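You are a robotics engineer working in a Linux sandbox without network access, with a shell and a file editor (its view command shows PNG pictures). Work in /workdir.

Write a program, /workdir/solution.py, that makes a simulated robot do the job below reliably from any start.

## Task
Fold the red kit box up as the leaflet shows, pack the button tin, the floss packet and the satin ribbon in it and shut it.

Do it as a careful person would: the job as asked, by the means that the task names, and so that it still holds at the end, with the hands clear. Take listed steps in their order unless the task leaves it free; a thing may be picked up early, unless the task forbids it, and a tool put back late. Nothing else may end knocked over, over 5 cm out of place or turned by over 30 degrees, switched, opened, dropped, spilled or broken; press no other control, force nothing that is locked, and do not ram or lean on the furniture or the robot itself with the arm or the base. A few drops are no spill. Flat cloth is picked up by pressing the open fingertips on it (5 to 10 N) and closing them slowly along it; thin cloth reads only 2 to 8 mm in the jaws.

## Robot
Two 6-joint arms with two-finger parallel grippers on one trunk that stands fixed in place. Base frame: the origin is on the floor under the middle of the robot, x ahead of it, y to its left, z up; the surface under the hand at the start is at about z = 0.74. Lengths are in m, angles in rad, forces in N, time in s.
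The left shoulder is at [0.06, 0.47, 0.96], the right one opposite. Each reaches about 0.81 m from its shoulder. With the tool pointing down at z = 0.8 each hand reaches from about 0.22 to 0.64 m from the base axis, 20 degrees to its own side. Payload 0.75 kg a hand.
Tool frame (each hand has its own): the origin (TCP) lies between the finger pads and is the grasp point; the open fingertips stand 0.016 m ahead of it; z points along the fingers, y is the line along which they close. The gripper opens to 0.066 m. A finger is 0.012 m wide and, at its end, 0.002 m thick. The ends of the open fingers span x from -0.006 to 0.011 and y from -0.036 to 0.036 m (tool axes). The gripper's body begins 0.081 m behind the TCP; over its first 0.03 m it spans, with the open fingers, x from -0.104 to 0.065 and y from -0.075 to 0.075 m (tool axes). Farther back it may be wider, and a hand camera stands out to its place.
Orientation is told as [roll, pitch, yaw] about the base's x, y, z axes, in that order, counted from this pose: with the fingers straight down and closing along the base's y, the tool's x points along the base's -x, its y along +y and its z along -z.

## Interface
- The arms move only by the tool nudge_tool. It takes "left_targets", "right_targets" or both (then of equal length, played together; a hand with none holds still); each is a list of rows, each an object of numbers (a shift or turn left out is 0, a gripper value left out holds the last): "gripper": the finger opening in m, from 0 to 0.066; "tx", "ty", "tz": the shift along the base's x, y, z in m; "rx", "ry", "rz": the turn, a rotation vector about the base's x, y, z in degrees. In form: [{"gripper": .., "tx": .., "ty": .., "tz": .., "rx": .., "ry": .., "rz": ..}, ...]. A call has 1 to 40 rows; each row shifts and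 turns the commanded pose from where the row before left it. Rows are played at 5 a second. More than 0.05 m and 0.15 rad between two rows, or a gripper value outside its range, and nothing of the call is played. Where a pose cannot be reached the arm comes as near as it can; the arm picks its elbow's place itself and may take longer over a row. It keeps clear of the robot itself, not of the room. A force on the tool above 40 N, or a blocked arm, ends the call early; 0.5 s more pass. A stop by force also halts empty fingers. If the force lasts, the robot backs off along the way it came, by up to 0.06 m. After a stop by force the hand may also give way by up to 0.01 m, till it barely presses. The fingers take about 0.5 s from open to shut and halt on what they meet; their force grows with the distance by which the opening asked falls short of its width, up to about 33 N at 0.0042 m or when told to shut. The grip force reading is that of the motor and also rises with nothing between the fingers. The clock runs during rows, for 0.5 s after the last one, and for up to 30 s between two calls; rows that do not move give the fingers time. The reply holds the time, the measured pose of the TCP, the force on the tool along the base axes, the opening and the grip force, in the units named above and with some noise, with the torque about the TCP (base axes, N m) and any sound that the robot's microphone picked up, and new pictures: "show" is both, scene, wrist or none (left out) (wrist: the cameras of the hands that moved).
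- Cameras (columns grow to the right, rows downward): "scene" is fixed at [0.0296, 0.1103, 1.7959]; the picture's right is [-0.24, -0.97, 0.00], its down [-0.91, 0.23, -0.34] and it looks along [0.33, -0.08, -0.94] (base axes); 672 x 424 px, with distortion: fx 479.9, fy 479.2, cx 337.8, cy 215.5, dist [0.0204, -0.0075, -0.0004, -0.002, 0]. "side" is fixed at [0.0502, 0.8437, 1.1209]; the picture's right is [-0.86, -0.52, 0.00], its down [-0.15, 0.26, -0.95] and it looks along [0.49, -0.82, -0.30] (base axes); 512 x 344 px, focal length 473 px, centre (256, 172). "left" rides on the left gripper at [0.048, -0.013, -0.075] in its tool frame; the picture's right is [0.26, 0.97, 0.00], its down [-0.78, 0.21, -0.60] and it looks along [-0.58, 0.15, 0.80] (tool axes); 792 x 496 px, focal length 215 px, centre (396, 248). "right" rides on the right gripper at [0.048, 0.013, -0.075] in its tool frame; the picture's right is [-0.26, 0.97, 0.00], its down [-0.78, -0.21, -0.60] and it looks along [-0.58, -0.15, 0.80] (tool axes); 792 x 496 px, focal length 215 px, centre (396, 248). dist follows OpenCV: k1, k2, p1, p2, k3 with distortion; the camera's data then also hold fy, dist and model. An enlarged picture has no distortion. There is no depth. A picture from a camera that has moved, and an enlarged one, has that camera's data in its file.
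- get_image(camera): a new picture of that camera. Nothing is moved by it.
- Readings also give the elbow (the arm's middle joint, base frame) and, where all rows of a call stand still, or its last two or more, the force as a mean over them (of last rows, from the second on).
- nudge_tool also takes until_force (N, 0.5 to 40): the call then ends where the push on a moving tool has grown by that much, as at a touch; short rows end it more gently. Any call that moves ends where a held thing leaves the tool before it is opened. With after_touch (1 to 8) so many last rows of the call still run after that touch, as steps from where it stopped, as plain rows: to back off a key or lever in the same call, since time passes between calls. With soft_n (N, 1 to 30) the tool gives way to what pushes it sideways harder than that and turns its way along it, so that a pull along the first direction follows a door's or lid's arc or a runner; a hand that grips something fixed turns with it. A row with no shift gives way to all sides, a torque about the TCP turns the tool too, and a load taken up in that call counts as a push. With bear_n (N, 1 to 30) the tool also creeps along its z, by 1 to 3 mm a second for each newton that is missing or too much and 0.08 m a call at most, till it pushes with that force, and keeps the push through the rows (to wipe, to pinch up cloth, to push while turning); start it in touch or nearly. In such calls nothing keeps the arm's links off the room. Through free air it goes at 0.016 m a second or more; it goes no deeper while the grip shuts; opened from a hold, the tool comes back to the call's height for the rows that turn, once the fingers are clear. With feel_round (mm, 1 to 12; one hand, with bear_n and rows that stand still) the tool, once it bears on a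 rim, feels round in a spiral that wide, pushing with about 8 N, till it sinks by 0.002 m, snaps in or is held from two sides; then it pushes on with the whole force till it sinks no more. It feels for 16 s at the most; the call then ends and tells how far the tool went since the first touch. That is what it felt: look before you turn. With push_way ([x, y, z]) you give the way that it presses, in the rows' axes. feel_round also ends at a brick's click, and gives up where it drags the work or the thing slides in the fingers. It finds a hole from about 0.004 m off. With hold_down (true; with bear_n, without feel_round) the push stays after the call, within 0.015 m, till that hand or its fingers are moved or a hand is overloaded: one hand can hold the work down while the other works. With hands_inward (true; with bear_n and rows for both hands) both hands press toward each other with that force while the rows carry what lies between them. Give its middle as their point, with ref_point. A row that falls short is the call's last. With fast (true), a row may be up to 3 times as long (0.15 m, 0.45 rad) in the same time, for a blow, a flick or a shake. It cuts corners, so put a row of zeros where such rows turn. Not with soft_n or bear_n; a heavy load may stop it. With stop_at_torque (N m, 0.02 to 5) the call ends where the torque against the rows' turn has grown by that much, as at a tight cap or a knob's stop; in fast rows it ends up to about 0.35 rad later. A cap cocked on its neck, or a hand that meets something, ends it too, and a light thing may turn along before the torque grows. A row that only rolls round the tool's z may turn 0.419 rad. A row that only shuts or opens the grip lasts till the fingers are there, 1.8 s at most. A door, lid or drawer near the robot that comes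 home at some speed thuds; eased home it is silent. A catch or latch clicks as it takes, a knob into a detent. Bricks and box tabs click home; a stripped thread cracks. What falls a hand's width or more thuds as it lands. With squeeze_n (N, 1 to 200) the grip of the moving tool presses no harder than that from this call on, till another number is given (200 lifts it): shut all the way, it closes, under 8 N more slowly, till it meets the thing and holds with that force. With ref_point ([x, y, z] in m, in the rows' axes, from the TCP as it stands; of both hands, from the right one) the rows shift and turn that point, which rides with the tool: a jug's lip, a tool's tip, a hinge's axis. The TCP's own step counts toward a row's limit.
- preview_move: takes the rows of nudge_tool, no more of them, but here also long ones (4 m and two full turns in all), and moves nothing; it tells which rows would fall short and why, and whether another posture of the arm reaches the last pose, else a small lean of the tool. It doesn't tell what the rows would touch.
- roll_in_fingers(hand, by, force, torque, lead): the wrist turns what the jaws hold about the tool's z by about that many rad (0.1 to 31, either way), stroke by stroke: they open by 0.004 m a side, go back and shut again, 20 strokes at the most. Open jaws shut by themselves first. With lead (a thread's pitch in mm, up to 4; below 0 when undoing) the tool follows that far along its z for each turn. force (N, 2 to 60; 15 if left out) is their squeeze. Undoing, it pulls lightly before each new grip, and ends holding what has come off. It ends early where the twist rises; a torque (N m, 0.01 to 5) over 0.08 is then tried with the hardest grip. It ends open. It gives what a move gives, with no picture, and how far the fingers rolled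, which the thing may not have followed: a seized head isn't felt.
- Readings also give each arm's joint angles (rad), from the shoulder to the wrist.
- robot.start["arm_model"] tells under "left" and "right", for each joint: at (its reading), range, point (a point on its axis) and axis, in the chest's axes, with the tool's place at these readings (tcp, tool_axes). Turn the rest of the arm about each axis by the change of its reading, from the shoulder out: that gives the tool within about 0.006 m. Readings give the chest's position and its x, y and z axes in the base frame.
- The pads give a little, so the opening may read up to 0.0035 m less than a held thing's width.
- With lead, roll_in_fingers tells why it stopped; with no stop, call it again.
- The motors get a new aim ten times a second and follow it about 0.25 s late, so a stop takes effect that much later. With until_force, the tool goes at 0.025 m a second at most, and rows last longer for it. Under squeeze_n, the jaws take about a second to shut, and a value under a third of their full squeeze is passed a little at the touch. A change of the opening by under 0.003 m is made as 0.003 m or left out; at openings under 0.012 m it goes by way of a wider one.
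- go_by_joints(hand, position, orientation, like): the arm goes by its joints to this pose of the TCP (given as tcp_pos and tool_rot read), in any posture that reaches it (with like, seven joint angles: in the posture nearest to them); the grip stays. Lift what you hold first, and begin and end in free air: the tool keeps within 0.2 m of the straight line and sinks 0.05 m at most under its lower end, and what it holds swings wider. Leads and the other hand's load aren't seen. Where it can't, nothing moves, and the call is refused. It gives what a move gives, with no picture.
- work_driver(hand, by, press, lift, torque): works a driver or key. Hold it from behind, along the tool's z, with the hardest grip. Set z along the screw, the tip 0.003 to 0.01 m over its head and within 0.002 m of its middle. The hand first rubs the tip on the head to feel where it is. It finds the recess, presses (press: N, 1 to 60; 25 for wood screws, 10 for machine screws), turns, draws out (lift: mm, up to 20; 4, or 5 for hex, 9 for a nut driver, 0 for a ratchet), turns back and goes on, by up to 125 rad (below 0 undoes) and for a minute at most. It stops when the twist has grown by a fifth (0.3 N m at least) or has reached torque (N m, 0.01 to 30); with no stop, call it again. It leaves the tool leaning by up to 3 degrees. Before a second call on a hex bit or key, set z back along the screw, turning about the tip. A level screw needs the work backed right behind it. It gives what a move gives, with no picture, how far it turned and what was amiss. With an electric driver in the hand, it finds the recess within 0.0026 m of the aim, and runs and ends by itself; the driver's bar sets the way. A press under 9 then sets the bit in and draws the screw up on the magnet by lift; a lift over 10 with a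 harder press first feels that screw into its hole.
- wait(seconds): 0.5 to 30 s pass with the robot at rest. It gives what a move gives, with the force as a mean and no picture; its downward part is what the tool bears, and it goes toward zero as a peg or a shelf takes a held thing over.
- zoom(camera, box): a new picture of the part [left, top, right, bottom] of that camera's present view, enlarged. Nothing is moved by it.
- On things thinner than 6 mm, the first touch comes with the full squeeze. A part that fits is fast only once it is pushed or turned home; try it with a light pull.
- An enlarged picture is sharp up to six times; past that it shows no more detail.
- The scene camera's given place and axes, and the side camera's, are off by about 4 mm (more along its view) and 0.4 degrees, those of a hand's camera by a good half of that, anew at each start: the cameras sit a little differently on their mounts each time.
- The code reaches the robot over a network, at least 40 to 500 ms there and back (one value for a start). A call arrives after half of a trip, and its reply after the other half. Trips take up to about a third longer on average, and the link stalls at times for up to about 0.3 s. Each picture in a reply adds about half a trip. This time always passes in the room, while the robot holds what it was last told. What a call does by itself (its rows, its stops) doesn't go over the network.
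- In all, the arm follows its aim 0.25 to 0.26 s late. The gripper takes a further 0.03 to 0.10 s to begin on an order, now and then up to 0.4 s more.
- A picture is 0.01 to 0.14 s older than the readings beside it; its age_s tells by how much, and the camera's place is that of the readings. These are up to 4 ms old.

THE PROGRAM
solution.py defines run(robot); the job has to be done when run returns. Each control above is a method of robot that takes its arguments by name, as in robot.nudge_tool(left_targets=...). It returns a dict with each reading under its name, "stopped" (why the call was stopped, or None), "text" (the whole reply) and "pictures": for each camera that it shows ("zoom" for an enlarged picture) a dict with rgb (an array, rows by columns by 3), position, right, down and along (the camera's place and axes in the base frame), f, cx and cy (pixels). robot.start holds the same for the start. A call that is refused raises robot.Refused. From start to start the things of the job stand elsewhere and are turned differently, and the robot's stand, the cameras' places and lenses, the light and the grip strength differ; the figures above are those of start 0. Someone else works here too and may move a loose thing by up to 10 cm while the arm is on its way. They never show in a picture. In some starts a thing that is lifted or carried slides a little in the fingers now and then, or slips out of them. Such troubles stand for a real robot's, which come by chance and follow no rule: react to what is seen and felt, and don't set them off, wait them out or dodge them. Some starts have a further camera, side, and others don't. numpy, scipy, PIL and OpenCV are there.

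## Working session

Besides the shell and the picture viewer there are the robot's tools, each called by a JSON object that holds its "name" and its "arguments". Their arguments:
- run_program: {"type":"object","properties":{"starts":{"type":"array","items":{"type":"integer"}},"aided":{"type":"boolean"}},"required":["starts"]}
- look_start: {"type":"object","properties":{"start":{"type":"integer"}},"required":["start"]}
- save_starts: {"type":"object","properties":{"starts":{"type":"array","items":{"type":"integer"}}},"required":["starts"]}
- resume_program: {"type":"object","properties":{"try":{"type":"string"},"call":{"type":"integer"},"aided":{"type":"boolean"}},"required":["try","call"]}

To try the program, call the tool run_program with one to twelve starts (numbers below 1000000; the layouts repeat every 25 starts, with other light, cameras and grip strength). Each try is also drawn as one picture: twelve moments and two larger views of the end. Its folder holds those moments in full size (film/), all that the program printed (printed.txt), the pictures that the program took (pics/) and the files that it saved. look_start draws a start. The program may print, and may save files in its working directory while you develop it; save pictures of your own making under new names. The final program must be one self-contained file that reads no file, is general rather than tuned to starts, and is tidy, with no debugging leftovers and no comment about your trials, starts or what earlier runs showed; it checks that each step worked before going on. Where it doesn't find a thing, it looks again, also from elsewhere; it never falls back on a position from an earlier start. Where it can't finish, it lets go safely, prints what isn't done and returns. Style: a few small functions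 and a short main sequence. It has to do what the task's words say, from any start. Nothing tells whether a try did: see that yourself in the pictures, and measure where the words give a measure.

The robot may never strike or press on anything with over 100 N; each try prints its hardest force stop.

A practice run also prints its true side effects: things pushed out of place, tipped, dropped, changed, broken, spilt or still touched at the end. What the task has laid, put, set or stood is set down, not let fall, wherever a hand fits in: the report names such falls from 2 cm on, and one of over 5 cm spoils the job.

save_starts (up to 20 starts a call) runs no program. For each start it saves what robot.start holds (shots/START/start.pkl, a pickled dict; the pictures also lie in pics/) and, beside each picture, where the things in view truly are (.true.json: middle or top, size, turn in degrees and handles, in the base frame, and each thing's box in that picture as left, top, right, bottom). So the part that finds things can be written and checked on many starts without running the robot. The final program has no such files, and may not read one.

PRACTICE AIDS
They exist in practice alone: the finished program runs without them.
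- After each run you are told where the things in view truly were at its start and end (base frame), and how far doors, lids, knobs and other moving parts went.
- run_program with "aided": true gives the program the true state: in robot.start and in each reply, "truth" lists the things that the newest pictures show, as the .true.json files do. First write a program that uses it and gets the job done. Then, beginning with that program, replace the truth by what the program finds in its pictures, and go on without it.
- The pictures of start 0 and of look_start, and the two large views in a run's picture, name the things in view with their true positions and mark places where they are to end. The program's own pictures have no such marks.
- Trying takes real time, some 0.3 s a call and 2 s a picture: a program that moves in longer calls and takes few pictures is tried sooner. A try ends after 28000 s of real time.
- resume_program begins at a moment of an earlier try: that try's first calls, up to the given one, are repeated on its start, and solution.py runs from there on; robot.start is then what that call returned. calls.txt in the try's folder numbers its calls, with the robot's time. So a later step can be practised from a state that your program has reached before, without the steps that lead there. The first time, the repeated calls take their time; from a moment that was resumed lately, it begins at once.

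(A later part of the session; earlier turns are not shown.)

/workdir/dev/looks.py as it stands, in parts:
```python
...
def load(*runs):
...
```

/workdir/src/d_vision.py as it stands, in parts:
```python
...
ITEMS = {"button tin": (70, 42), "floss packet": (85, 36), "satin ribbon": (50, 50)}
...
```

```bash
cd /workdir && cat src/e_job.py src/f_fold.py
```

```text
# ------------------------------------------------- looking and calibrating

class Job:
    """The robot's two arms and what is known of the box."""

    def __init__(self, robot):
        self.robot = robot
        self.arms = [Arm(robot, "left"), Arm(robot, "right")]
        self.box = None

    @property
    def side(self):
        """+1 if the box's front wall faces the left arm, -1 if it faces the right one."""
        return round(np.linalg.det(self.box.frame))

    @property
    def front(self):
        return self.arms[self.side < 0]

    @property
    def rear(self):
        return self.arms[self.side > 0]

    def fly(self, arm, T, opening=None):
        """Take a hand to T, over all that stands up from the box."""
        arm.fly(T, opening, max(30, self.box.corners()[:, 2].max() - TABLE) + 45)

    def picture(self, camera):
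        return View(self.robot.get_image(camera=camera)["pictures"][camera])

    def view(self, arm):
        view = self.picture(arm.name)
        view.camera = true_camera(arm, arm.joints, view.camera, arm.zero, arm.mount)
        return view


def true_camera(arm, joints, told, zero, mount):
    return arm.forward(joints + zero) @ mount @ inv(arm.forward(joints)) @ told


def park(arm):
    arm.fly(pose((270, 470 * arm.side, TABLE + 240), tool_axes(Z - 0.2 * X, X)), OPEN, height=220)


def adjust(job, shots):
    """Find the joints' zeros, the cameras' mounts and the blank's place that explain all shots."""
    box, arm_sigma = job.box, [0.01, 0.006, 0.006, 0.035, 0.035, 0.035, 2.5, 2.5, 2.5, 0.3, 0.3, 0.3]
    sigma, probe = np.r_[arm_sigma, arm_sigma, 30, 30, 5], [0, 0, 130]

    def misfit(x):
        errors = []
        for arm, joints, told, from_box in shots:
            own = x[:12] if arm.side > 0 else x[12:24]
            held = true_camera(arm, joints, told, own[:6], twist(own[6:]))
            seen = shifted(box, x[24:]).frame @ from_box
            errors += [*(carry(held, probe) - carry(seen, probe)) / 0.4, *rotation_between(seen, held) / 0.12]
        return np.r_[errors, x / sigma]

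    fit = least_squares(misfit, 0 * sigma, x_scale=sigma)
    for arm, own in zip(job.arms, fit.x[:24].reshape(2, 12)):
        arm.zero, arm.mount = own[:6], twist(own[6:])
    job.box = shifted(box, fit.x[24:])
    return abs(fit.fun[:-len(sigma)]).max()


def calibrate(job):
    """Look at the flat blank from several sides, to learn where the hands truly are."""
    shots = []
    for arm in job.arms:
        flip = np.array([1, arm.side, 1])
        for place, back, bulge in [((410, 150), (-0.2, 0.1, 1), X), ((400, 80), (-0.45, 0.3, 1), -Y),
                                   ((400, 140), (0.2, -0.1, 1), -X - Y), ((420, 110), (-0.3, -0.25, 1), X - Y),
                                   ((420, 70), (0.1, 0.5, 1), X + Y)]:
            R = tool_axes(back * flip, bulge * flip)
            arm.fly(pose((*place, TABLE + 120) * flip, R), OPEN)
            view = job.picture(arm.name)
            told = view.camera
            view.camera = true_camera(arm, arm.joints, told, arm.zero, arm.mount)
            camera = camera_from_blank(view, job.box)
            if camera is not None:
                shots.append((arm, arm.joints, told, inv(job.box.frame) @ camera))
                adjust(job, shots)
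        park(arm)


def look(job, arm, *creases):
    pass



# ----------------------------------------------------------------- folding

def end_of(job, arm):
    """Mirrors box coordinates so that y points to this arm's end of the box."""
    return np.array([1, 1 if arm is job.front else -1, 1])


def stand_by(job, arm, out):
    """Hold a hand over its end of the box, with its camera on the box."""
    end = end_of(job, arm)
    height = max(110, job.box.corners()[:, 2].max() - TABLE + 50)
    let_up(arm)
    job.fly(arm, pose(carry(job.box.frame, (0, out, height) * end), job.box.axes((-5, 28) * end[:2], Y * end)))


def survey(job, arm, *creases):
    stand_by(job, arm, 340 if any(PANELS[name][0] == "lid" for name in creases) else 140)
    look(job, arm, *creases)


def let_up(arm):
    if arm.load.any():
        arm.send(arm.bear(0 * Z) + arm.move(raised(arm.goal, 20)))


def slide(job, x, y):
    """Slide the box to a place, with a fingertip of each hand on it."""
    target = lying_at(x, y * job.side, 0, job.side)
    spots = np.array([[0, 40 if job.box.angles["front"] < 20 else 0, CARD / 2], [0, -200, CARD / 2]])
    starts, ends = carry(job.box.frame, spots), carry(target, spots * 1.01)
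    ends += [8 * unit(end - start) for start, end in zip(starts, ends)]
    seconds, plans = norm(ends - starts, axis=1).max() / 60, {}
    for arm, start, end in sorted(zip((job.front, job.rear), starts, ends), key=lambda hand: -norm(hand[0].load)):
        let_up(arm)
        for lean in (0.35, 0.6, 0.85):
            R = tool_axes(Z + lean * (arm.side * Y - 0.3 * X), X + arm.side * Y)
            T = pose(start - fingertip(R, SHUT, toward=[-Z]), R)
            if arm.reaches(T, raised(T, 90), pose(end - start) @ T):
                break
        job.fly(arm, raised(T, 15), SHUT)
        plans[arm] = (arm.move(T, seconds=0.4) + arm.bear(-8 * Z) + arm.bear(4 * unit(end - start) - 8 * Z)
                      + arm.move(pose(end - start) @ T, speed=200, seconds=seconds))
    play(plans)
    play({arm: arm.bear(0 * Z) + arm.move(raised(arm.goal, 70), speed=100) for arm in plans})
    job.box.frame = target
    stand_by(job, job.rear, 340)
    survey(job, job.front)


def press(job, arm, spot, R, load):
    """Set the shut fingers on a spot of the box and keep pushing."""
    T = pose(carry(job.box.frame, spot) - fingertip(R, SHUT, toward=[-Z]), R)
    let_up(arm)
    job.fly(arm, raised(T, 15), SHUT)
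    arm.send(arm.move(T) + arm.bear(load))


def hold(job, arm, y, brace=np.zeros(3), lean=28):
    """Hold the box down on the table, braced against a push."""
    end = end_of(job, arm)
    press(job, arm, (0, y, CARD / 2), job.box.axes((0, lean) * end[:2], Y * end), brace - 25 * Z)


def spread_for(name):
    """The opening that keeps the idle finger off the card, and the gripper off its neighbours."""
    return OPEN if PANELS[name][1][0] else 40


def lift_edge(job, arm, name, along, length, R):
    """Push a fingertip against a flat panel's edge and swing it up."""
    flat, out = Box(job.box.frame), PANELS[name][1]
    outward = flat.way(out)
    tip = fingertip(R, spread_for(name), outward, [-Z, -outward])

    def at(radius, angle=0, above=0):
        return pose(flat.folded({name: angle}).spot(name, along, radius, above - CARD / 2) - tip, R)

    job.fly(arm, at(length + 22, above=12), spread_for(name))
    arm.send(arm.move(at(length + 6)) + arm.bear(-6 * (Z + outward)) + arm.move(at(length - 2), speed=15)
             + arm.bear(-6 * Z - 12 * outward) + 2 * [STILL])
    arm.send(arm.bear(-10 * outward) + 2 * [STILL])
    rows = []
    for angle in (2, 6, 12, 18, 24, 30, 36, 42):
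        arm.load = -10 * flat.folded({name: angle / 2}).way(out, name)
        rows += arm.step(arm.solve(at(length - 2, angle)))
    arm.send(rows + [STILL] + arm.bear(0 * Z) + arm.move(at(length + 10, 40), at(length + 22, 12)))
    job.box.angles[name] = 15


def set_ajar(job, arm, name, *edge):
    for attempt in range(8):
        if job.box.slope(name) > 6:
            return
        lift_edge(job, arm, name, *edge)
        look(job, arm, name)
    raise Trouble(f"the {name} doesn't come up")


def touching(box, name, along, out, R, opening, finger=None, depth=0):
    """The pose in which a fingertip touches a panel's outer face."""
    tip = fingertip(R, opening, finger, [box.way(Z, name)], depth)
    return pose(box.spot(name, along, out, -CARD / 2) - tip, R)


def crease(job, arm, name, least, push):
    """Fold a panel over and hold it there, till it springs back to no less than `least` degrees."""
    top, seconds = (least + 7) / 0.57, 8
    for attempt in range(4):
        way_back = push(top)
        job.robot.wait(seconds=seconds)
        arm.go(*way_back)
        job.box.angles[name] = least + 4
        survey(job, arm, name)
        if job.box.angles[name] >= least:
            return
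        if job.box.angles[name] > 45:
            top, seconds = min(172, top + (least + 4 - job.box.angles[name])), seconds + 5
    raise Trouble(f"the {name} doesn't stay folded")


def fold_flap(job, arm, name, least, along, length, R):
    """Get a finger under a flap that lies on the table, and fold it over."""
    outward = job.box.way(PANELS[name][1])

    def at(angle, out=length - 10):
        return touching(job.box.folded({name: angle}), name, along, out, R, spread_for(name), outward)

    def push(top):
        set_ajar(job, arm, name, along, length, R)
        first = max(job.box.angles[name] - 30, 3)
        job.fly(arm, at(first, length + 12), spread_for(name))
        arm.go(*map(at, np.linspace(first, top, 16)))
        return map(at, np.linspace(top, least - 25, 10))

    look(job, arm)
    crease(job, arm, name, least, push)


def fold_side(job, end):
    out = ENDS[end] * X
    hold(job, job.rear, -38, job.box.way(5 * out))
    fold_flap(job, job.front, end + " side", 83, 12, 52, job.box.axes((12 * out[0], 22), Y))


def fold_front_ear(job, end):
    """Take an ear between the slightly open fingers and turn it in."""
    arm, name, sign = job.front, end + " front ear", ENDS[end]

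    def at(box, opening):
        R = tool_axes(Z, -sign * box.way(Y, name))
        return touching(box, name, sign * 101, 46, R, opening, -box.way(Z, name))

    def sweep(start, stop):
        return [at(job.box.folded({name: a, end + " side": 88}), 8) for a in np.linspace(start, stop, 14)]

    def push(top):
        job.fly(arm, pose(job.box.way(-10 * Z, name)) @ at(job.box, 26), 26)
        rows = arm.move(*sweep(job.box.angles[name], top))
        arm.send([dict(rows[0], gripper=0.008), *rows[1:]])
        return sweep(top, 70)

    crease(job, arm, name, 70, push)


def fold_front_ears(job):
    hold(job, job.rear, -110)
    for end in ENDS:
        fold_front_ear(job, end)


def crease_inner_wall(job):
    """Bend the inner wall back over the front wall while the other hand holds that down."""
    arm, R = job.front, job.box.axes((0, 38), X)

    def at(angle, out=32):
        return touching(job.box.folded({"inner": angle}), "inner", 20, out, R, SHUT)

    def push(top):
        set_ajar(job, arm, "inner", 0, 50, job.box.axes((0, 15), X))
        first = max(job.box.angles["inner"] - 30, 3)
        job.fly(arm, at(first, 62), SHUT)
        arm.go(*map(at, np.linspace(first, min(top, 148), 16), np.linspace(42, 32, 16)))
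        return map(at, np.linspace(min(top, 148), 50, 10))

    hold(job, job.rear, 91, job.box.way(5 * Y), lean=33)
    look(job, arm)
    crease(job, arm, "inner", 72, push)


def on_front_wall(box, angle, out=42, along=0):
    return touching(box.folded({"front": angle}), "front", along, out, box.axes((0, 35), X), OPEN, box.way(Y))


def raise_front_wall(job, angle):
    first = max(job.box.angles["front"] - 30, 3)
    job.fly(job.front, on_front_wall(job.box, first, 80), OPEN)
    job.front.go(*(on_front_wall(job.box, a) for a in np.linspace(first, angle, 12)))


def stand_side(job, end):
    """Push a side upright, so that its ear is low enough for the inner wall to pass over it."""
    name, R = end + " side", job.box.axes((0, 20), Y)
    outside, inside = (touching(job.box.folded({name: a}), name, 10, 42, R, OPEN, job.box.way(PANELS[name][1]))
                       for a in (62, 97))
    job.fly(job.front, outside, OPEN)
    job.front.send(job.front.move(inside) + 2 * [STILL] + job.front.move(outside))


def spanning(box, one, other):
    """Pose and opening that put the two fingertips on two spots."""
    R = tool_axes(Z - unit(other - one)[2] * unit(other - one), box.way(X))
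    return pose((one + other) / 2 - fingertip(R, SHUT), R), min(OPEN, norm(other - one))


def follow(arm, stations, **options):
    """Go through poses and openings, one in each row."""
    rows = arm.move(stations[0][0], speed=100)
    rows = [dict(row, gripper=stations[0][1] / 1000) for row in rows]
    for T, opening in stations:
        rows += [dict(row, gripper=opening / 1000) for row in arm.step(arm.solve(T))]
    arm.send(rows, **options)


def straddling(box, roll):
    """One fingertip on the upright front wall and the other on the inner wall."""
    box = box.folded({"front": 85, "inner": roll, "rim": max(box.angles["rim"], roll - 125)})
    inner = box.spot("inner", 45, np.interp(roll, (110, 150), (42, 35)), -CARD / 2)
    return spanning(box, inner, box.spot("front", 45, min(42, inner[2] - TABLE), -CARD / 2))


def on_hem(box, y, lean):
    R = box.axes((0, lean), X)
    return pose(carry(box.frame, (45, y, 13)) - fingertip(R, SHUT), R)


def roll_over(job):
    """Roll the inner wall over the ears and pinch it against the front wall. False if it jams."""
    arm = job.front
    raise_front_wall(job, 80)
    arm.go(on_front_wall(job.box, 85, along=45))
    follow(arm, [straddling(job.box, a) for a in np.linspace(job.box.angles["inner"] - 12, 172, 24)], squeeze_n=15)
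    look(job, arm)
    for attempt in range(3):
        start, rocked, end = (on_hem(job.box, *place) for place in ((75, -4), (79, 12), (82, 0)))
        arm.send([{"gripper": 0.024}] + arm.move(start), squeeze_n=200)
        look(job, arm)
        arm.send([{"gripper": 0.0}] + 2 * [STILL] + arm.move(rocked, seconds=1) + arm.move(end, seconds=1))
        look(job, arm)
        if arm.opening < 10:
            return True
    return False


def seat_tabs(job):
    """Press on the rim with the other hand, and ease the pinch so that the tabs drop into their slots."""
    pincher, arm, R = job.front, job.rear, job.box.axes((-26, -4), Y)
    T = pose(carry(job.box.frame, (-55, 82, 56)) - fingertip(R, SHUT, toward=[-Z]), R)
    aside = pose(job.box.way((0, -220, 30))) @ T
    let_up(arm)
    arm.go(pose(job.box.way((0, -60, 50))) @ arm.goal, speed=100)
    job.fly(arm, aside)
    arm.send(arm.move(raised(T, 20), speed=100) + arm.move(T))
    for force in (30, 18, 32):
        arm.send(arm.bear(-force * Z))
        pincher.grip(12)
        pincher.grip(SHUT)
    pincher.grip(30)
    let_up(arm)
    arm.go(aside, speed=100)
    job.box.angles.update(front=90, rim=90, inner=180)


def lock_front_wall(job):
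    """Swing the front wall up, roll it over the ears and lock its tabs in the base."""
    hold(job, job.rear, -60, job.box.way(5 * Y))
    set_ajar(job, job.front, "front", 0, 58, job.box.axes((0, 15), X))
    raise_front_wall(job, 86)
    job.robot.wait(seconds=4)
    job.front.go(*(on_front_wall(job.box, a) for a in np.linspace(86, 25, 8)))
    job.box.angles["front"] = 48
    survey(job, job.front, "front", "inner")
    for attempt in range(4):
        hold(job, job.rear, -60, job.box.way(5 * Y))
        for end in ENDS:
            stand_side(job, end)
        look(job, job.front)
        if roll_over(job):
            seat_tabs(job)
        else:
            job.front.grip(OPEN)
        survey(job, job.front, "front", "inner")
        if job.box.angles["inner"] > 170:
            return
    raise Trouble("the front wall doesn't lock")


def hold_by_rim(job):
    press(job, job.front, (0, 81, 53), job.box.axes((0, 30), Y), -12 * Z)


def fold_back_ear(job, end):
    """Sweep an ear round with one finger. It has to stay in past the back wall's crease, or it blocks that wall."""
    arm, name, R = job.rear, end + " back ear", job.box.axes((0, -8), -Y)

    def at(angle):
        return touching(job.box.folded({name: angle}), name, ENDS[end] * 111, 42, R, OPEN,
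                        job.box.way(-ENDS[end] * X), depth=18)

    def push(top):
        first = job.box.angles[name] - 20
        job.fly(arm, at(first), OPEN)
        arm.go(*map(at, np.linspace(first, top, 20)))
        return map(at, np.linspace(top, 70, 10))

    crease(job, arm, name, 88, push)


def fold_back_ears(job):
    survey(job, job.rear)
    hold_by_rim(job)
    for end in ENDS:
        fold_back_ear(job, end)


def fold_wing(job, end):
    out = ENDS[end] * X
    press(job, job.front, (-35 * out[0], -195, CARD / 2), job.box.axes((0, 22), Y), job.box.way(5 * out) - 25 * Z)
    fold_flap(job, job.rear, end + " wing", 86, -255, 44.7, job.box.axes((12 * out[0], -18 - 6 * out[0]), -Y))


def fold_lid_flap(job):
    press(job, job.front, (0, -160, CARD / 2), job.box.axes((0, 26), Y), job.box.way(-5 * Y) - 25 * Z)
    fold_flap(job, job.rear, "flap", 75, 0, 44.8, job.box.axes((0, -16), X))


def lift_lid(job, top):
    """Take the lid by its flap and swing it up, pulled taut so that only the back wall's crease gives."""
    arm, flat = job.rear, job.box.folded({"back": 0, "lid": 0})

    def at(angle):
        box = flat.folded({"back": angle, "flap": min(80, 132 - angle)})
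        R = tool_axes(box.way(-Y, "flap"), box.way(X))
        return pose(box.spot("flap", 0, 22) - fingertip(R, SHUT), R)

    def swing(start, stop):
        rows = []
        for angle in np.linspace(start, stop, 18):
            arm.load = flat.folded({"back": angle}).way(-4 * Y, "lid")
            rows += arm.step(arm.solve(at(angle)))
        return rows

    job.fly(arm, at(job.box.angles["back"]), 40)
    arm.grip(SHUT, 15)
    arm.send(swing(job.box.angles["back"], top))
    look(job, job.front)
    job.robot.wait(seconds=2)
    arm.send(swing(top, 18) + arm.bear(0 * Z))
    arm.grip(40)
    arm.go(pose(-60 * arm.goal[:3, 2]) @ arm.goal)
    job.box.angles["back"] = 18
    look(job, arm, "back", "flap")
```

```bash
cd /workdir && cat src/h_shut.py; for f in harness.py mk.py s9.py s10.py s11.py s12.py post.py check.py looks.py mont.py p.sh q.sh; do echo "#### $f"; cat dev/$f; done
```

```text
# ---------------------------------------------------------------- shutting

def under_lid(box, back):
    """The pose in which the shut fingers bear the lid from behind."""
    lean, out = np.interp(back, (13, 26), (56, 78)), np.interp(back, (20, 40, 90), (154, 130, 50))
    return touching(box.folded({"back": back, "lid": 0}), "lid", 0, out, box.axes((0, -lean), X), SHUT, depth=8)


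def raise_back_wall(job):
    arm, first = job.rear, max(12, 0.72 * job.box.angles["back"])
    job.fly(arm, pose(job.box.way(-35 * Y)) @ under_lid(job.box, first), SHUT)
    arm.go(under_lid(job.box, first))
    look(job, arm)
    arm.go(*(under_lid(job.box, a) for a in np.linspace(first, 90, 20)))
    job.box.angles.update(back=90, lid=0)


def fold_back_wall(job):
    hold(job, job.front, 15, lean=20)
    lift_lid(job, 60)
    raise_back_wall(job)
    look(job, job.rear)
    job.robot.wait(seconds=8)
    job.rear.go(*(under_lid(job.box, a) for a in np.linspace(90, 22, 16)))
    job.rear.go(pose(job.box.way(-50 * Y)) @ job.rear.goal)
    job.box.angles["back"] = 34
    look(job, job.rear, "back", "flap")


def across_hinge(box, lid):
    """Pose and opening with one fingertip on the upright back wall and the other on the lid."""
    box = box.folded({"back": 90, "lid": lid})
    return spanning(box, box.spot("lid", 0, 50, -CARD / 2), box.spot("back", 0, 38, -CARD / 2))


def lower_lid(job, start, stop):
    follow(job.rear, [across_hinge(job.box, a) for a in np.arange(start, stop + 1, 2)])
    job.box.angles["lid"] = stop


def tuck_flap(job):
    """Bend the flap in, and keep it so till its edge is down behind the front wall."""
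    arm, box, R = job.front, job.box, job.box.axes((0, 52), Y)

    def at(y, z):
        return pose(carry(box.frame, (0, y, z)) - fingertip(R, SHUT), R)

    arm.go(pose(box.way(25 * Y)) @ arm.goal, at(112, 102), at(84, 98), at(70, 92), at(61, 84))
    look(job, arm)
    lids = np.linspace(68, 85, 14)
    play({arm: sum((arm.step(arm.solve(at(*place))) for place in np.linspace((61, 84), (68, 64), 14)), []),
          job.rear: sum((job.rear.step(job.rear.solve(across_hinge(box, a)[0])) for a in lids), [])})
    look(job, arm)
    arm.go(at(120, 95))
    look(job, arm)


def shut(job):
    """One hand brings the lid over, while the other keeps the box from sliding away and tucks the flap in."""
    backstop = touching(job.box, "front", 0, 40, job.box.axes((0, 45), Y), SHUT)
    let_up(job.front)
    job.fly(job.front, pose(job.box.way(15 * Y)) @ backstop, SHUT)
    job.front.go(backstop)
    raise_back_wall(job)
    look(job, job.front)
    lower_lid(job, 14, 40)
    look(job, job.front)
    lower_lid(job, 40, 68)
    look(job, job.front)
    tuck_flap(job)
    lower_lid(job, 85, 93)
    look(job, job.front)
    job.rear.go(pose(job.box.way((0, -15, 0))) @ raised(job.rear.goal, 15), pose(job.box.way((0, -100, 90))) @ job.rear.goal)
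    job.robot.wait(seconds=5)
    look(job, job.front)
    press(job, job.front, (0, 62, 50), job.box.axes((0, 20), Y), -12 * Z)
    look(job, job.rear)
    let_up(job.front)
    job.robot.wait(seconds=20)
    look(job, job.rear)
#### harness.py

# ======================= DEV HARNESS =======================
import pickle, traceback, base64, inspect
np.set_printoptions(precision=1, suppress=True, linewidth=220)
def short_name(n, side):
    n = n[12:]; r, l = ('near', 'far') if side > 0 else ('far', 'near')
    n = n.replace('right', r).replace('left', l).replace('lid wing', 'wing')
    return {'front wall': 'front', 'wall top': 'rim', 'inner wall': 'inner', 'back wall': 'back', 'lid flap': 'flap'}.get(n, n)
class Proxy:
    def __init__(s, robot): s.r = robot; s.start = robot.start; s.Refused = robot.Refused; s.n = 0; s.truth = robot.start.get('truth'); s.last = robot.start; s.snaps = {}; s.looks = []; s.calls = []
    def __getattr__(s, name):
        def f(**kw):
            r = getattr(s.r, name)(**kw); s.n += 1
            if r.get('pictures'): s.truth = r.get('truth')
            if 'clock' in r: s.last = r
            s.calls.append((s.n, name, kw, {k: v for k, v in r.items() if k != 'pictures'}))
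            if r.get('heard') or r['stopped']: print(f'  #{s.n} !!', r['stopped'], r.get('heard'))
            return r
        return f
def true_box(job):
    side = job.side; T = job.robot.truth or []; ang = dict(job.box.angles); piv = {}; c = None
    for t in T:
        if t['name'] == 'red kit box': c = t
        elif 'now' in t and t['name'].startswith('red kit box'):
            n = short_name(t['name'], side)
            if n in PANELS: ang[n] = t['now']; piv[n] = 1000 * np.array(t['pivot'])
            else: print('   other', t)
    if 'inner' in piv: ang['inner'] += ang['rim']
    G = getattr(job, 'G', np.eye(4)); b0 = Box(inv(G) @ job.box.frame, ang)
    def f(x):
        b = shifted(b0, x); e = [x * 1e-3]
        if c: e.append(b.frame[:2, 3] - 1000 * np.array(c['centre'][:2]))
        for n, p in piv.items():
            e.append(np.cross(p - b.spot(n, 0, 0), b.way(np.cross(PANELS[n][1], Z), n)) * (1 if PANELS[n][0] == 'base' or abs(ang[PANELS[n][0]]) < 2 else 0.3))
        return np.concatenate(e)
    return Box(G @ shifted(b0, least_squares(f, np.zeros(3)).x).frame, ang), c, set(piv)
def brief(b): return f"({b.frame[0,3]:.1f},{b.frame[1,3]:.1f},{np.degrees(np.arctan2(b.frame[1,0],b.frame[0,0])):.1f}) " + ' '.join(f"{''.join(w[0] for w in n.split()) if ' ' in n else n}={a:.0f}" for n, a in b.angles.items() if abs(a) > 1.5)
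def tell(job, camera='scene'):
    job.picture(camera); b, c, _ = true_box(job); print(f'  #{job.robot.n} TRUE', brief(b), c and c['tilt'] or ''); return b
def scene_zoom(job):
    v = View(job.robot.start['pictures']['scene']) if not hasattr(job, 'scene') else job.scene
    job.robot.get_image(camera='scene')
def truth_look(job, arm, *creases):
    belief = (job.box.frame, dict(job.box.angles))
    v = job.view(arm); b, c, seen = true_box(job); job.box = b; z = scene_zoom(job); b, c, seen2 = true_box(job); seen |= seen2
    job.robot.looks.append(dict(n=job.robot.n, arm=arm.name, camera=v.camera, creases=creases, belief=belief, true=(b.frame, dict(b.angles)), seen=seen))
    print(f'  #{job.robot.n} TRUE', brief(b), c and c['tilt'] or ''); job.box = b
_play = play; VERB = [1]
def play(plans, **o):
    try: _play(plans, **o)
    finally:
      for self in plans:
        r = self.robot.last; e = self.tool[:3, 3] - self.goal[:3, 3]
        st = [s.function for s in inspect.stack(0)[1:6] if s.function not in ('send', 'go')]
        if VERB[0]: print(f"#{self.robot.n} t={r['clock']:.0f} {self.name[0]} {st[0]}<{st[1]} err{e} rot{rotation_between(self.goal, self.tool)} F{np.array(r[self.name+'_wrist_force'])} w={self.opening:.1f}")
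def snap(job, name):
    st = {k: v for k, v in job.__dict__.items() if k not in ('robot', 'arms', 'box')}
    job.robot.snaps[name] = (job.robot.n, pickle.dumps((st, [{k: v for k, v in a.__dict__.items() if k != 'robot'} for a in job.arms], job.box.frame, job.box.angles)))
    print(f'== {name} #{job.robot.n} t={job.robot.last["clock"]:.0f}')
def restore(job, n, blob):
    st, arms, frame, angles = pickle.loads(base64.b64decode(blob)); job.__dict__.update(st); job.box = Box(frame, angles); job.robot.n = n
    for a, d in zip(job.arms, arms): a.__dict__.update(d)
def begin(job):
    VERB[0] = 0
    for a in job.arms: park(a)
    job.box = find_blank(job.picture('scene'))
    calibrate(job); print('cal', brief(job.box)); b = tell(job); job.G = job.box.frame @ inv(b.frame)

def tip_in_box(job, arm, finger=None):
    T = arm.tool; return carry(inv(job.box.frame), T[:3, 3] + fingertip(T[:3, :3], arm.opening, finger, [-Z])) + [0, 0, CARD / 2]
def force(job, arm): return inv(job.box.frame)[:3, :3] @ job.robot.last[arm.name + '_wrist_force']
def zoom_at(job, arm, p, size=70):
    v = job.view(arm); u = v.project(p)
    job.robot.zoom(camera=arm.name, box=[int(max(0, u[0]-size)), int(max(0, u[1]-size*.63)), int(min(791, u[0]+size)), int(min(495, u[1]+size*.63))])
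def steps(job, todo, last=None):
    names = [n for n, _ in todo]; VERB[0] = 0
    for name, f in todo[names.index(FROM) + 1 if FROM in names else 0:]:
        f(); snap(job, name)
        if name == last: break
def run(robot):
    robot = Proxy(robot); job = Job(robot)
    try:
        if RESUME: restore(job, *min(RESUME, key=lambda r: norm(np.subtract(r[0], robot.start['left_joint angles'] + robot.start['right_joint angles'])))[1:])
        if RESUME: snap(job, 'resumed')
        script(job)
    except Exception: print(traceback.format_exc())
    pickle.dump((robot.snaps, robot.looks, robot.calls), open('dev.pkl', 'wb'))
    print('\n' * 3000)
#### mk.py
"""mk.py script.py [snapname try...]: build solution.py for a dev run"""
import sys,glob,pickle,base64
s=''.join(open(f).read() for f in sorted(glob.glob('/workdir/src/[a-y]_*.py')))+open('/workdir/dev/harness.py').read()
res=[]
for t in sys.argv[3:]:
    d=glob.glob(f'/workdir/runs/{t}*')[0]; snaps,_,calls=pickle.load(open(d+'/dev.pkl','rb')); n,blob=snaps[sys.argv[2]]
    q=[r['left_joint angles']+r['right_joint angles'] for k,_,_,r in calls if k<=n and 'left_joint angles' in r][-1]
    res.append((q,n,base64.b64encode(blob).decode())); print('resume',d.split('/')[-1],'call',n)
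s+=f'RESUME = {res!r}\nFROM = {(sys.argv+[None])[2]!r}\n'+open(sys.argv[1]).read()
compile(s,'solution.py','exec'); open('/workdir/solution.py','w').write(s)
#### s9.py
look = truth_look
def script(job):
    steps(job, [('cal', lambda: begin(job)), ('slide1', lambda: slide(job, 447, 0)), ('near', lambda: fold_side(job, 'near')), ('slide2', lambda: slide(job, 375, 45)),
        ('far', lambda: fold_side(job, 'far')), ('ears', lambda: fold_front_ears(job)),
        ('slide3', lambda: slide(job, 385, -25)), ('hem', lambda: crease_inner_wall(job)),
        ('lock', lambda: lock_front_wall(job)), ('bears', lambda: fold_back_ears(job)),
        ('slide4', lambda: slide(job, 390, 130)), ('fwing', lambda: fold_wing(job, 'far')),
        ('slide5', lambda: slide(job, 430, 170)), ('nwing', lambda: fold_wing(job, 'near')), ('flap', lambda: fold_lid_flap(job)),
        ('slide6', lambda: slide(job, 402, 100)), ('shut', lambda: shut(job))])
#### s10.py
look = truth_look
def ang(job, arm, name):
    job.picture(arm.name); job.picture('scene') if not any(short_name(t['name'], job.side) == name for t in job.robot.truth if 'now' in t) else 0
    return round(true_box(job)[0].angles[name], 1)
def script(job):
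    VERB[0] = 0
    arm = job.front
    hold(job, job.rear, -65)
    for name, out, trials in (('far side', X, [(90, 0), (90, 10), (112, 0), (112, 10), (125, 0), (140, 0), (155, 0), (155, 10)]),):
        R = job.box.axes((12, 22), Y); contact = (25, 41, R, OPEN, job.box.way(out))
        clear = pose(job.box.way(26 * X)) @ touching(job.box.folded({name: 45}), name, *contact)
        arm.fly(clear, OPEN)
        for top, wait in trials:
            path = sweep(job.box, name, (45, top), *contact)
            arm.go(*path); a = ang(job, arm, name); f = force(job, arm)
            if wait: job.robot.wait(seconds=wait)
            arm.go(*path[:2:-1], clear); r = ang(job, arm, name); job.robot.wait(seconds=4); now = ang(job, arm, name)
            print(name, 'top', top, 'wait', wait, 'true', a, f, 'rest', r, now)
#### s11.py
look = truth_look
def pic(job):
    look(job, job.front); zoom_at(job, job.rear, carry(job.box.frame, (-45, 79, 3)), 60)
def script(job):
    VERB[0] = 0
    roll_front(job); snap(job, 'pressed')
    F, L = job.front, job.rear
    pic(job)
    F.grip(22); look(job, F)
    F.go(raised(F.goal, -14)); F.grip(SHUT); job.robot.wait(seconds=1); pic(job)
    L.send(L.bear(-34 * Z)); job.robot.wait(seconds=1); pic(job)
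    F.grip(12); look(job, F); F.grip(SHUT); job.robot.wait(seconds=1); pic(job)
    F.go(pose(job.box.way(4 * Y)) @ F.goal); look(job, F)
    F.go(pose(job.box.way(-8 * Y)) @ F.goal); look(job, F)
    F.grip(30); let_up(L); look(job, F)
#### s12.py
look = truth_look
def script(job):
    steps(job, [('back', None), ('shut', lambda: shut(job))])
#### post.py
"""post.py run from to: tip positions in the box frame for each call"""
import sys,glob,pickle
for f in sorted(glob.glob('/workdir/src/[a-y]_*.py')): exec(compile(open(f).read(),f,'exec'))
np.set_printoptions(precision=1, suppress=True, linewidth=200)
class R: start=pickle.load(open('/workdir/shots/0/start.pkl','rb'))
def load(run):
    d=glob.glob(f'/workdir/runs/{run}*')[0]; snaps,looks,calls=pickle.load(open(d+'/dev.pkl','rb'))
    job=Job(R)
    if snaps: blob=list(snaps.values())[0][1]
    else:
        import re,base64
        blob=base64.b64decode(re.search(r"RESUME = \(\d+, '(.*?)'\)",open(d+'/solution.py').read()).group(1))
    st,arms,frame,angles=pickle.loads(blob); job.__dict__.update(st); job.box=Box(frame,angles)
    for a,s in zip(job.arms,arms): a.__dict__.update(s)
    return d,job,snaps,looks,calls
if __name__=='__main__':
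  d,job,snaps,looks,calls=load(sys.argv[1])
  for n,name,kw,r in calls:
    for l in looks:
        if l['n']<=n: job.box=Box(*l['true'])
    if name!='nudge_tool' or not int(sys.argv[2])<=n<=int(sys.argv[3]): continue
    for a in job.arms:
        if a.name+'_targets' in kw:
            a.take_readings(r); T=a.tool; I=inv(job.box.frame)
            tips=[carry(I,T[:3,3]+fingertip(T[:3,:3],a.opening,s*T[:3,1],[-Z]))+[0,0,CARD/2] for s in (1,-1)]
            print(n,a.name[0],len(kw[a.name+'_targets']),'tips',*(tips if a.opening>3 else tips[:1]),'F',I[:3,:3]@r[a.name+'_wrist_force'],f'w={a.opening:.1f}',r['stopped'] or '')
#### check.py
"""offline kinematic + clearance check: python3 check.py side script"""
import sys,glob,pickle,inspect
from scipy.spatial import cKDTree
for f in sorted(glob.glob('/workdir/src/[a-y]_*.py')): exec(compile(open(f).read(),f,'exec'))
np.set_printoptions(precision=2, suppress=True, linewidth=200)
def boxpts(x,y,z,st=7):
    g=[np.linspace(a,b,2+int(abs(b-a)/st)) for a,b in (x,y,z)]; P=np.stack(np.meshgrid(*g),-1).reshape(-1,3)
    m=np.zeros(len(P),bool)
    for k,(a,b) in enumerate((x,y,z)): m|=(P[:,k]==a)|(P[:,k]==b)
    return P[m]
def finger(w,s):
    P=[]
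    for d in np.r_[0:30:3,30:92:6]:
        k=min(d,65); P.append(boxpts((-3.5-.404*k,7.5+.25*k),(w/2-.35+.105*min(d,50),w/2+1.15+.445*min(d,58)),(16-d,16-d),5)*[1,s,1])
    return np.concatenate(P)
def body(side): return np.concatenate([boxpts((-18,18),(-75,75),(-100,-75)),boxpts((36,62),(-13*side-12,-13*side+12),(-88,-62)),boxpts((-115,-60),(-25,25),(-140,-85)),boxpts((-60,-18),(-20,20),(-110,-90)),boxpts((-25,25),(-40,40),(-225,-100),10)])
BODY={s:body(s) for s in (1,-1)}; FING={}
def cloud(arm,q,w):
    T=arm.forward(q); w=round(w)
    if w not in FING: FING[w]=np.r_[finger(w,1),finger(w,-1)]
    wr=T[:3,3]-T[:3,2]*200; F=about_z(q[0])@about_y(q[1]+q[2])
    fore=boxpts((-25,25),(-35,35),(-300,0),14)@F.T+wr
    return carry(T,FING[w]),np.r_[carry(T,BODY[arm.side]),fore]
def panelpts(box):
    r,c=np.nonzero(BLANK[::8,::8]>=0); n=BLANK[::8,::8][r,c]; P=np.c_[c*4-400,r*4-400,0*r]; F=panel_frames(box)[n]
    return np.einsum('nij,nj->ni',F[:,:3,:3],P)+F[:,:3,3],n
NAMES=list(PANELS); CLOCK=[0]
_rows=Arm.rows
_step=Arm.step
def rows(self,path,speeds,seconds=0):
    self.log=getattr(self,'log',[])+list(path[::3])+[path[-1]]; return _rows(self,path,speeds,seconds)
def step(self,q):
    if inspect.stack(0)[1].function not in ('<genexpr>','bear'): self.log=getattr(self,'log',[])+[q]
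    return _step(self,q)
Arm.step=step
def play(plans,**o):
    for a,r in plans.items(): send(a,r)
def send(self,rows,**o):
    CLOCK[0]+=len(rows)*.2+.9; self.joints=self.planned
    w0=self.opening
    for r in rows:
        if 'gripper' in r: self.opening=max(1000*r['gripper'],HELD[0] if len(rows)==2 else 0)
    log=getattr(self,'log',[]); self.log=[]
    if not log or QUIET[0]: return
    other=[a for a in JOB.arms if a is not self][0]; tree=cKDTree(np.concatenate(cloud(other,other.planned,other.opening)))
    bp,bn=panelpts(JOB.box); up=bp[:,2]>TABLE+5; bp,bn=np.r_[bp[up],[[0,0,0]]],np.r_[bn[up],0]; bt=cKDTree(bp)
    m=dict(table=999,hand=999,leaf=999,slab=999); hitb=(999,''); hitf=(999,'')
    for k,q in enumerate(log):
        f,b=cloud(self,q,self.opening if k>len(log)/4 else w0); a=np.r_[f,b]
        m['table']=min(m['table'],b[:,2].min()-TABLE); m['hand']=min(m['hand'],tree.query(a[::2],distance_upper_bound=120)[0].min())
        l=a[(a[:,2]<TABLE+270)&(a[:,1]>-200)&(a[:,1]<450)]
        if len(l): m['leaf']=min(m['leaf'],(605+0.36*(l[:,2]-TABLE)-l[:,0]).min())
        m['slab']=min(m['slab'],np.hypot(np.maximum(a[:,0]-175,0),np.maximum(a[:,2]-835,0)).min())
        d,i=bt.query(b,distance_upper_bound=60); j=d.argmin()
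        if d[j]<hitb[0]: hitb=(d[j],NAMES[bn[i[j]]])
        d,i=bt.query(f,distance_upper_bound=60); j=d.argmin()
        if d[j]<hitf[0]: hitf=(d[j],NAMES[bn[i[j]]])
    Q=np.array(log); st=[s.function for s in inspect.stack()[1:5] if s.function not in ('<module>','main','play')]
    print(f"{'<'.join(st)[:38]:38s} {'F' if self is JOB.front else 'L'} n{len(rows):2d} q2<{Q[:,1].max():.2f} q4 {abs(Q[:,3]).max():.1f} q5 {Q[:,4].min():.2f}..{Q[:,4].max():.2f} q6 {abs(Q[:,5]).max():.1f} |",' '.join(f'{k} {v:.0f}' for k,v in m.items() if v<60),'|',*(f'{t} {h[1]} {h[0]:.0f}' for t,h in (('body',hitb),('fing',hitf)) if h[0]<25))
Arm.rows=rows; Arm.send=send; QUIET=[False]; HELD=[1.0]
class R:
    start=pickle.load(open('/workdir/shots/0/start.pkl','rb'))
    def wait(seconds): CLOCK[0]+=seconds
JOB=job=Job(R); SIDE=int(sys.argv[1]); job.box=Box(lying_at(440,40*SIDE,0,SIDE))
def look(*a,**k): pass
exec(open(sys.argv[2]).read()); print('clock',round(CLOCK[0]))
#### looks.py
"""offline data set of looks"""
import sys,glob,pickle,json,os,time
for f in sorted(glob.glob('/workdir/src/[a-y]_*.py')): exec(compile(open(f).read(),f,'exec'))
np.set_printoptions(precision=1, suppress=True, linewidth=200)
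def brief(b): return f"({b.frame[0,3]:.1f},{b.frame[1,3]:.1f},{np.degrees(np.arctan2(b.frame[1,0],b.frame[0,0])):.1f}) " + ' '.join(f"{''.join(w[0] for w in n.split()) if ' ' in n else n}={a:.0f}" for n, a in b.angles.items() if abs(a) > 1.5)
def short_name(n, side):
    n = n[12:]; r, l = ('near', 'far') if side > 0 else ('far', 'near')
    n = n.replace('right', r).replace('left', l).replace('lid wing', 'wing')
    return {'front wall': 'front', 'wall top': 'rim', 'inner wall': 'inner', 'back wall': 'back', 'lid flap': 'flap'}.get(n, n)
def picture(f):
    p=json.load(open(f[:-4]+'.json')); p['rgb']=cv2.imread(f)[...,::-1].copy(); return p
def load(*runs):
    out=[]
    for run in runs:
      for d in sorted(glob.glob(f'/workdir/runs/{run}*')):
        if not os.path.exists(d+'/dev.pkl'): continue
        snaps,looks,calls=pickle.load(open(d+'/dev.pkl','rb'))
        shots=[(n,kw['camera']) for n,name,kw,r in calls if name=='get_image' and kw['camera']!='scene']
        files=sorted([f for f in glob.glob(d+'/pics/*.png') if f.endswith(('left.png','right.png')) and not os.path.basename(f).startswith('000')],key=lambda f:int(os.path.basename(f).split('_')[0]))
        files=files[len(files)-len(shots):]
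        for l in looks:
            k=max(i for i,(n,c) in enumerate(shots) if n<=l['n'])
            assert files[k].endswith(l['arm']+'.png'),(files[k],l['arm'])
            ang=dict(l['true'][1]); side=round(np.linalg.det(l['true'][0])); got={}
            for n,_,_,r in calls:
                if n<=l['n']:
                    for t in r.get('truth') or []:
                        if 'now' in t and t['name'].startswith('red kit box'): got[short_name(t['name'],side)]=t['now']
            if 'inner' in got: got['inner']+=got.get('rim',0)
            l['true']=(l['true'][0],{**ang,**got})
            out.append(dict(l,file=files[k],run=os.path.basename(d)))
    return out
def view_of(l):
    v=View(picture(l['file'])); v.camera=l['camera']; return v
def draw(v,boxes,scale=1):
    im=cv2.resize(v.rgb,None,fx=scale,fy=scale)
    for b,c in boxes:
        px=visible_edges(v,v.camera,b)[2]
        for p in px: cv2.circle(im,tuple(np.int32(np.round((p+.5)*scale-.5))),0 if scale<1.5 else 1,c,-1)
    return im
def sheet(ims,cols,f='/tmp/a.png'):
    ims=ims+[0*ims[0]]*(-len(ims)%cols)
    cv2.imwrite(f,np.vstack([np.hstack(ims[k:k+cols]) for k in range(0,len(ims),cols)])[...,::-1])
#### mont.py
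import sys, numpy as np
from PIL import Image, ImageDraw
# usage: mont.py out cols scale files...
out, cols, sc = sys.argv[1], int(sys.argv[2]), float(sys.argv[3]); fs = sys.argv[4:]
ims = [Image.open(f).convert('RGB') for f in fs]
ims = [i.resize((int(i.width*sc), int(i.height*sc)), Image.LANCZOS) for i in ims]
w, h = max(i.width for i in ims), max(i.height for i in ims)
M = Image.new('RGB', (w*cols, h*((len(ims)+cols-1)//cols)))
for k, (i, f) in enumerate(zip(ims, fs)):
    ImageDraw.Draw(i).text((3, 3), f.split('/')[-1], fill=(255, 255, 0))
    M.paste(i, (w*(k % cols), h*(k//cols)))
M.save(out)
#### p.sh
#!/bin/bash
# p.sh NNN [width]: printed output of a run
for d in /workdir/runs/$1_*; do echo "== $(basename $d)"; grep -v '^ *$' $d/printed.txt | grep -v '^    \|^  File\|was stopped\|were stopped' | sed 's/(the readings are.*//' | cut -c1-${2:-230}; done
#### q.sh
#!/bin/bash
/workdir/dev/p.sh $1 190 | sed 's/TRUE //; s/front=90 rim=9. inner=1[78]. //; s/fs=.. ffe=9.//; s/ns=.. nfe=9.//' | cut -c1-160
```

View /workdir/start0/pics/000_scene.png

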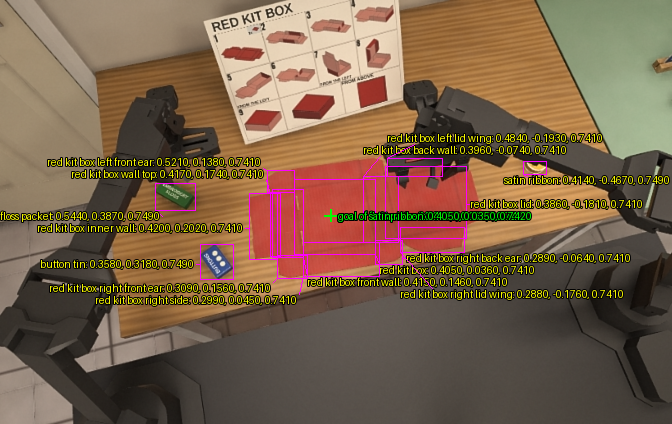

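```bash
cd /workdir && ls runs | tail -8; ls runs/048_start0 | head -20; cat shots/0/pics/*scene*.true.json | python3 -c "
import json,sys
for t in json.load(sys.stdin): print({k:v for k,v in t.items()})
" | cut -c1-330; cat /tmp/w/it2.py; nproc
```

```text
041_start0
042_start0
043_start0
044_start0
045_start0
046_start0
047_start0
048_start0
calls.txt
dev.pkl
film
film.png
pics
printed.txt
solution.py
exec(open('/workdir/dev/looks.py').read())
for s in sorted(int(d.split('/')[-1]) for d in glob.glob('/workdir/shots/*')):
  T={}; o=[]
  for f in glob.glob(f'/workdir/shots/{s}/pics/*.true.json'):
      t=json.load(open(f)); t=t if isinstance(t,list) else t.get('things',t)
      for x in t: T[x['name']]=x
  for cam in ('scene','left','right'):
    v=View(picture(f'/workdir/shots/{s}/pics/000_{cam}.png')); o.append('|'+cam[0])
    if cam=='scene':
        t0=time.time(); b=find_box(v,[Box(lying_at(430,0,0,k)) for k in (1,-1)]); c=T['red kit box']
        o.append('box None' if b is None else f"box {norm(b.frame[:2,3]-1000*np.array(c['centre'][:2])):.0f}/{(np.degrees(np.arctan2(b.frame[1,0],b.frame[0,0]))-c['yaw']+90)%180-90:.0f}")
    for n in ITEMS:
        p=find_item(v,n)
        if p is None: o.append('-'); continue
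        x=T.get(n); e=norm(p[:2]-1000*np.array(x['centre'][:2])) if x else -1
        o.append(f"{n.split()[1][0]}{e:.0f}"+('' if 'ribbon' in n else f"/{(p[2]-x['yaw']+90)%180-90:.0f}")+('!!!' if e>35 else ''))
  print(s,*o)
2Traceback (most recent call last):
  File "<string>", line 3, in <module>
    for t in json.load(sys.stdin): print({k:v for k,v in t.items()})
                                                         ^^^^^^^
AttributeError: 'str' object has no attribute 'items'
```

```bash
cd /workdir && cat > /tmp/w/it3.py <<'EOF'
exec(open('/workdir/dev/looks.py').read())
for s in sorted(int(d.split('/')[-1]) for d in glob.glob('/workdir/shots/*')):
  T={}
  for f in glob.glob(f'/workdir/shots/{s}/pics/*.true.json'):
      t=json.load(open(f)); t=t if isinstance(t,list) else t.get('things',t)
      for x in t: T[x['name']]=x
  o=[]
  for n in ['red kit box',*ITEMS]:
      x=T.get(n); o.append('-'*18 if not x else f"{1000*x['centre'][0]:4.0f},{1000*x['centre'][1]:5.0f},{x.get('yaw',0):5.0f} |")
  lid=T.get('red kit box lid'); 
  print(f'{s:2d}',*o, 'lid', lid and np.round(1000*np.array(lid['centre'][:2])), [k for k in T if not k.startswith('red kit') and k not in ITEMS])
print(T['button tin']); print(T['satin ribbon']);print(T['floss packet'])
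EOF
python3 /tmp/w/it3.py; python3 /tmp/w/it2.py
```

```text
 0  405,   36,  175 |  358,  318,   24 |  544,  387, -134 |  414, -467,   -1 | lid [ 386. -181.] []
 1  461,   30, -174 |  603,  357,   53 |  401,  294,  -65 |  402, -429,  -56 | lid [ 484. -186.] []
 2  369,   84,  161 |  514,  343,  -37 |  376,  350,  -64 |  601, -417,  -30 | lid [ 298. -121.] []
 3  502,  200,  161 |  600,  381,  104 |  718,  427,  -29 |  455, -302, -123 | lid [431.  -6.] []
 4  460,  158,  160 |  624,  294,  162 |  367,  383,  165 |  441, -321,  167 | lid [384. -46.] []
 5  452,   90,    4 |  322,  495,   65 |  470,  531,  169 |  466, -221,   75 | lid [436. 307.] []
 6  443,  -66,    5 |  654,  322,   73 |  349,  343,   29 |  470, -402,  156 | lid [424. 151.] []
 7  459,   79, -176 |  623,  314, -178 |  489,  352,   -9 |  565, -452,  145 | lid [ 475. -138.] []
 8  357,  119,  -40 |  320,  353,   16 |  385,  513,  -75 |  573, -221,  169 | lid [497. 286.] []
 9  436,  -56,   11 |  652,  386,  138 |  439,  378,  170 |  473, -321,  -15 | lid [396. 158.] []
10  483,   45, -174 |  686,  218,  -99 |  600,  321, -133 |  487, -374,  -15 | lid [ 507. -171.] []
11  436,  205,  169 |  302,  509, -132 |  311,  430,    3 |  435, -315, -163 | lid [393.  -8.] []
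25  405,   36,  175 |  358,  318,   24 |  544,  387, -134 |  414, -467,   -1 | lid [ 386. -181.] []
26  461,   30, -174 |  603,  357,   53 |  401,  294,  -65 |  402, -429,  -56 | lid [ 484. -186.] []
27  369,   84,  161 |  514,  343,  -37 |  376,  350,  -64 |  601, -417,  -30 | lid [ 298. -121.] []
28  502,  200,  161 |  600,  381,  104 |  718,  427,  -29 |  455, -302, -123 | lid [431.  -6.] []
29  460,  158,  160 |  624,  293,  162 |  367,  383,  165 |  441, -322,  167 | lid [384. -47.] []
30  452,   90,    4 |  322,  495,   65 |  470,  531,  169 |  466, -221,   75 | lid [436. 307.] []
31  443,  -66,    5 |  654,  322,   73 |  349,  343,   29 |  470, -402,  156 | lid [424. 151.] []
32  459,   79, -176 |  623,  314, -178 |  489,  352,   -9 |  565, -452,  145 | lid [ 475. -138.] []
33  357,  119,  -40 |  320,  353,   16 |  385,  513,  -75 |  573, -221,  169 | lid [497. 286.] []
34  436,  -56,   11 |  652,  386,  138 |  439,  378,  170 |  473, -321,  -15 | lid [396. 158.] []
35  483,   45, -174 |  686,  218,  -99 |  600,  321, -133 |  487, -374,  -15 | lid [ 507. -171.] []
36  436,  205,  169 |  302,  509, -132 |  311,  430,    3 |  435, -315, -163 | lid [393.  -8.] []
50  405,   36,  175 |  358,  318,   24 |  544,  387, -134 |  414, -467,   -1 | lid [ 386. -181.] []
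51  461,   30, -174 |  603,  357,   53 |  401,  294,  -65 |  402, -429,  -56 | lid [ 484. -186.] []
52  369,   84,  161 |  514,  343,  -37 |  376,  350,  -64 |  601, -417,  -30 | lid [ 298. -121.] []
53  502,  200,  161 |  600,  381,  104 |  718,  427,  -29 |  455, -302, -123 | lid [431.  -6.] []
54  460,  158,  160 |  624,  293,  162 |  367,  383,  165 |  441, -322,  167 | lid [384. -47.] []
55  452,   90,    4 |  322,  495,   65 |  470,  531,  169 |  466, -221,   75 | lid [436. 307.] ['corner post', 'door panel', 'window panel']
56  443,  -66,    5 |  654,  322,   73 |  349,  343,   29 |  470, -402,  156 | lid [424. 151.] []
57  459,   79, -176 |  623,  314, -178 |  489,  352,   -9 |  565, -452,  145 | lid [ 475. -138.] []
{'name': 'button tin', 'centre': [0.623, 0.314, 0.749], 'size': [0.07, 0.042, 0.018], 'yaw': -178.0, 'tilt': 0, 'foot_top_z': [0.74, 0.758], 'box': [373, 223, 397, 253]}
{'name': 'satin ribbon', 'centre': [0.565, -0.452, 0.749], 'size': [0.05, 0.05, 0.018], 'yaw': 145.0, 'tilt': 0, 'foot_top_z': [0.74, 0.758]}
{'name': 'floss packet', 'centre': [0.489, 0.352, 0.749], 'size': [0.085, 0.036, 0.018], 'yaw': -9.0, 'tilt': 0, 'foot_top_z': [0.74, 0.758], 'box': [401, 158, 441, 209]}
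0 |s box 9/1 t12/1 - - |l - - - |r t25/4 - -
1 |s box 1/0 t7/0 p6/2 r0 |l - p38/4!!! - |r - - r11
2 |s box 11/-1 t6/0 p7/1 r10 |l - p12/1 - |r - - -
3 |s box 3/1 - p4/-0 r2 |l - - - |r - - -
4 |s box 9/0 t11/-0 - r7 |l t7/-0 p8/1 - |r - - -
5 |s box 5/0 t8/-2 - r7 |l t4/-0 p1/-1 - |r - - -
6 |s box 3/-1 - - r5 |l - p10/-2 - |r - - r13
7 |s box 9/0 - p12/0 r8 |l t39/-2!!! p27/-0 - |r - - -
8 |s box 7/0 - - r12 |l - p12/3 - |r - - -
9 |s box 12/-1 t13/1 - r10 |l - - - |r - - -
10 |s box 17/0 t23/-0 p23/-2 r17 |l - - - |r - - -
11 |s box 10/-1 t7/0 p8/-3 r10 |l t7/0 - - |r - - -
25 |s box 5/-1 t6/0 - r7 |l t18/-0 p21/-1 - |r t17/4 - -
26 |s box 15/0 - - r15 |l - p36/4!!! - |r - - r6
27 |s box 7/-1 t8/-1 - r4 |l t15/2 p17/2 - |r - - -
28 |s box 12/1 t12/0 p12/0 r10 |l - - - |r - - -
29 |s box 12/0 t11/-0 p12/1 r15 |l t6/-0 p6/1 - |r - - -
30 |s box 12/0 t10/-2 - r9 |l t5/-2 p3/-2 - |r - - -
31 |s box 6/1 t7/0 p6/0 r3 |l - p6/-2 - |r - - r24
32 |s box 11/0 - - r10 |l - p27/-0 - |r - - -
33 |s box 9/0 t8/-0 - r16 |l - p13/3 - |r - - -
34 |s box 6/-1 - - r4 |l - p17/1 - |r - - -
35 |s box 13/2 t20/1 p20/0 r8 |l - p19/-2 - |r - - -
36 |s box 3/-1 t4/0 p3/0 r4 |l t6/0 - - |r - - -
50 |s box 3/-1 t3/1 - r4 |l t17/-1 p20/-1 - |r t26/4 - -
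51 |s box 5/0 t4/0 - r5 |l t43/3!!! p33/3 - |r - - -
52 |s box 2/-1 - p4/1 r2 |l t13/1 p13/2 - |r - - -
53 |s box 12/-1 t11/0 p12/-1 r15 |l - - r781!!! |r - - -
54 |s box 5/0 t5/-0 p2/1 r7 |l - p6/1 - |r - - -
55 |s box 16/0 t13/-0 - r12 |l t2/-2 p5/-1 - |r - - r7
56 |s box 10/-1 t11/0 p8/0 r11 |l - p9/-2 - |r - - -
57 |s box 5/0 t7/-2 - r6 |l t35/-2!!! p27/-0 - |r - - -
```

```bash
cd /workdir && python3 dev/mont.py /tmp/a.png 3 0.8 $(for s in 1 2 3 4 5 6 7 8 9 10 11 53; do echo shots/$s/pics/000_scene.png; done)
```

```text
(no output)
```

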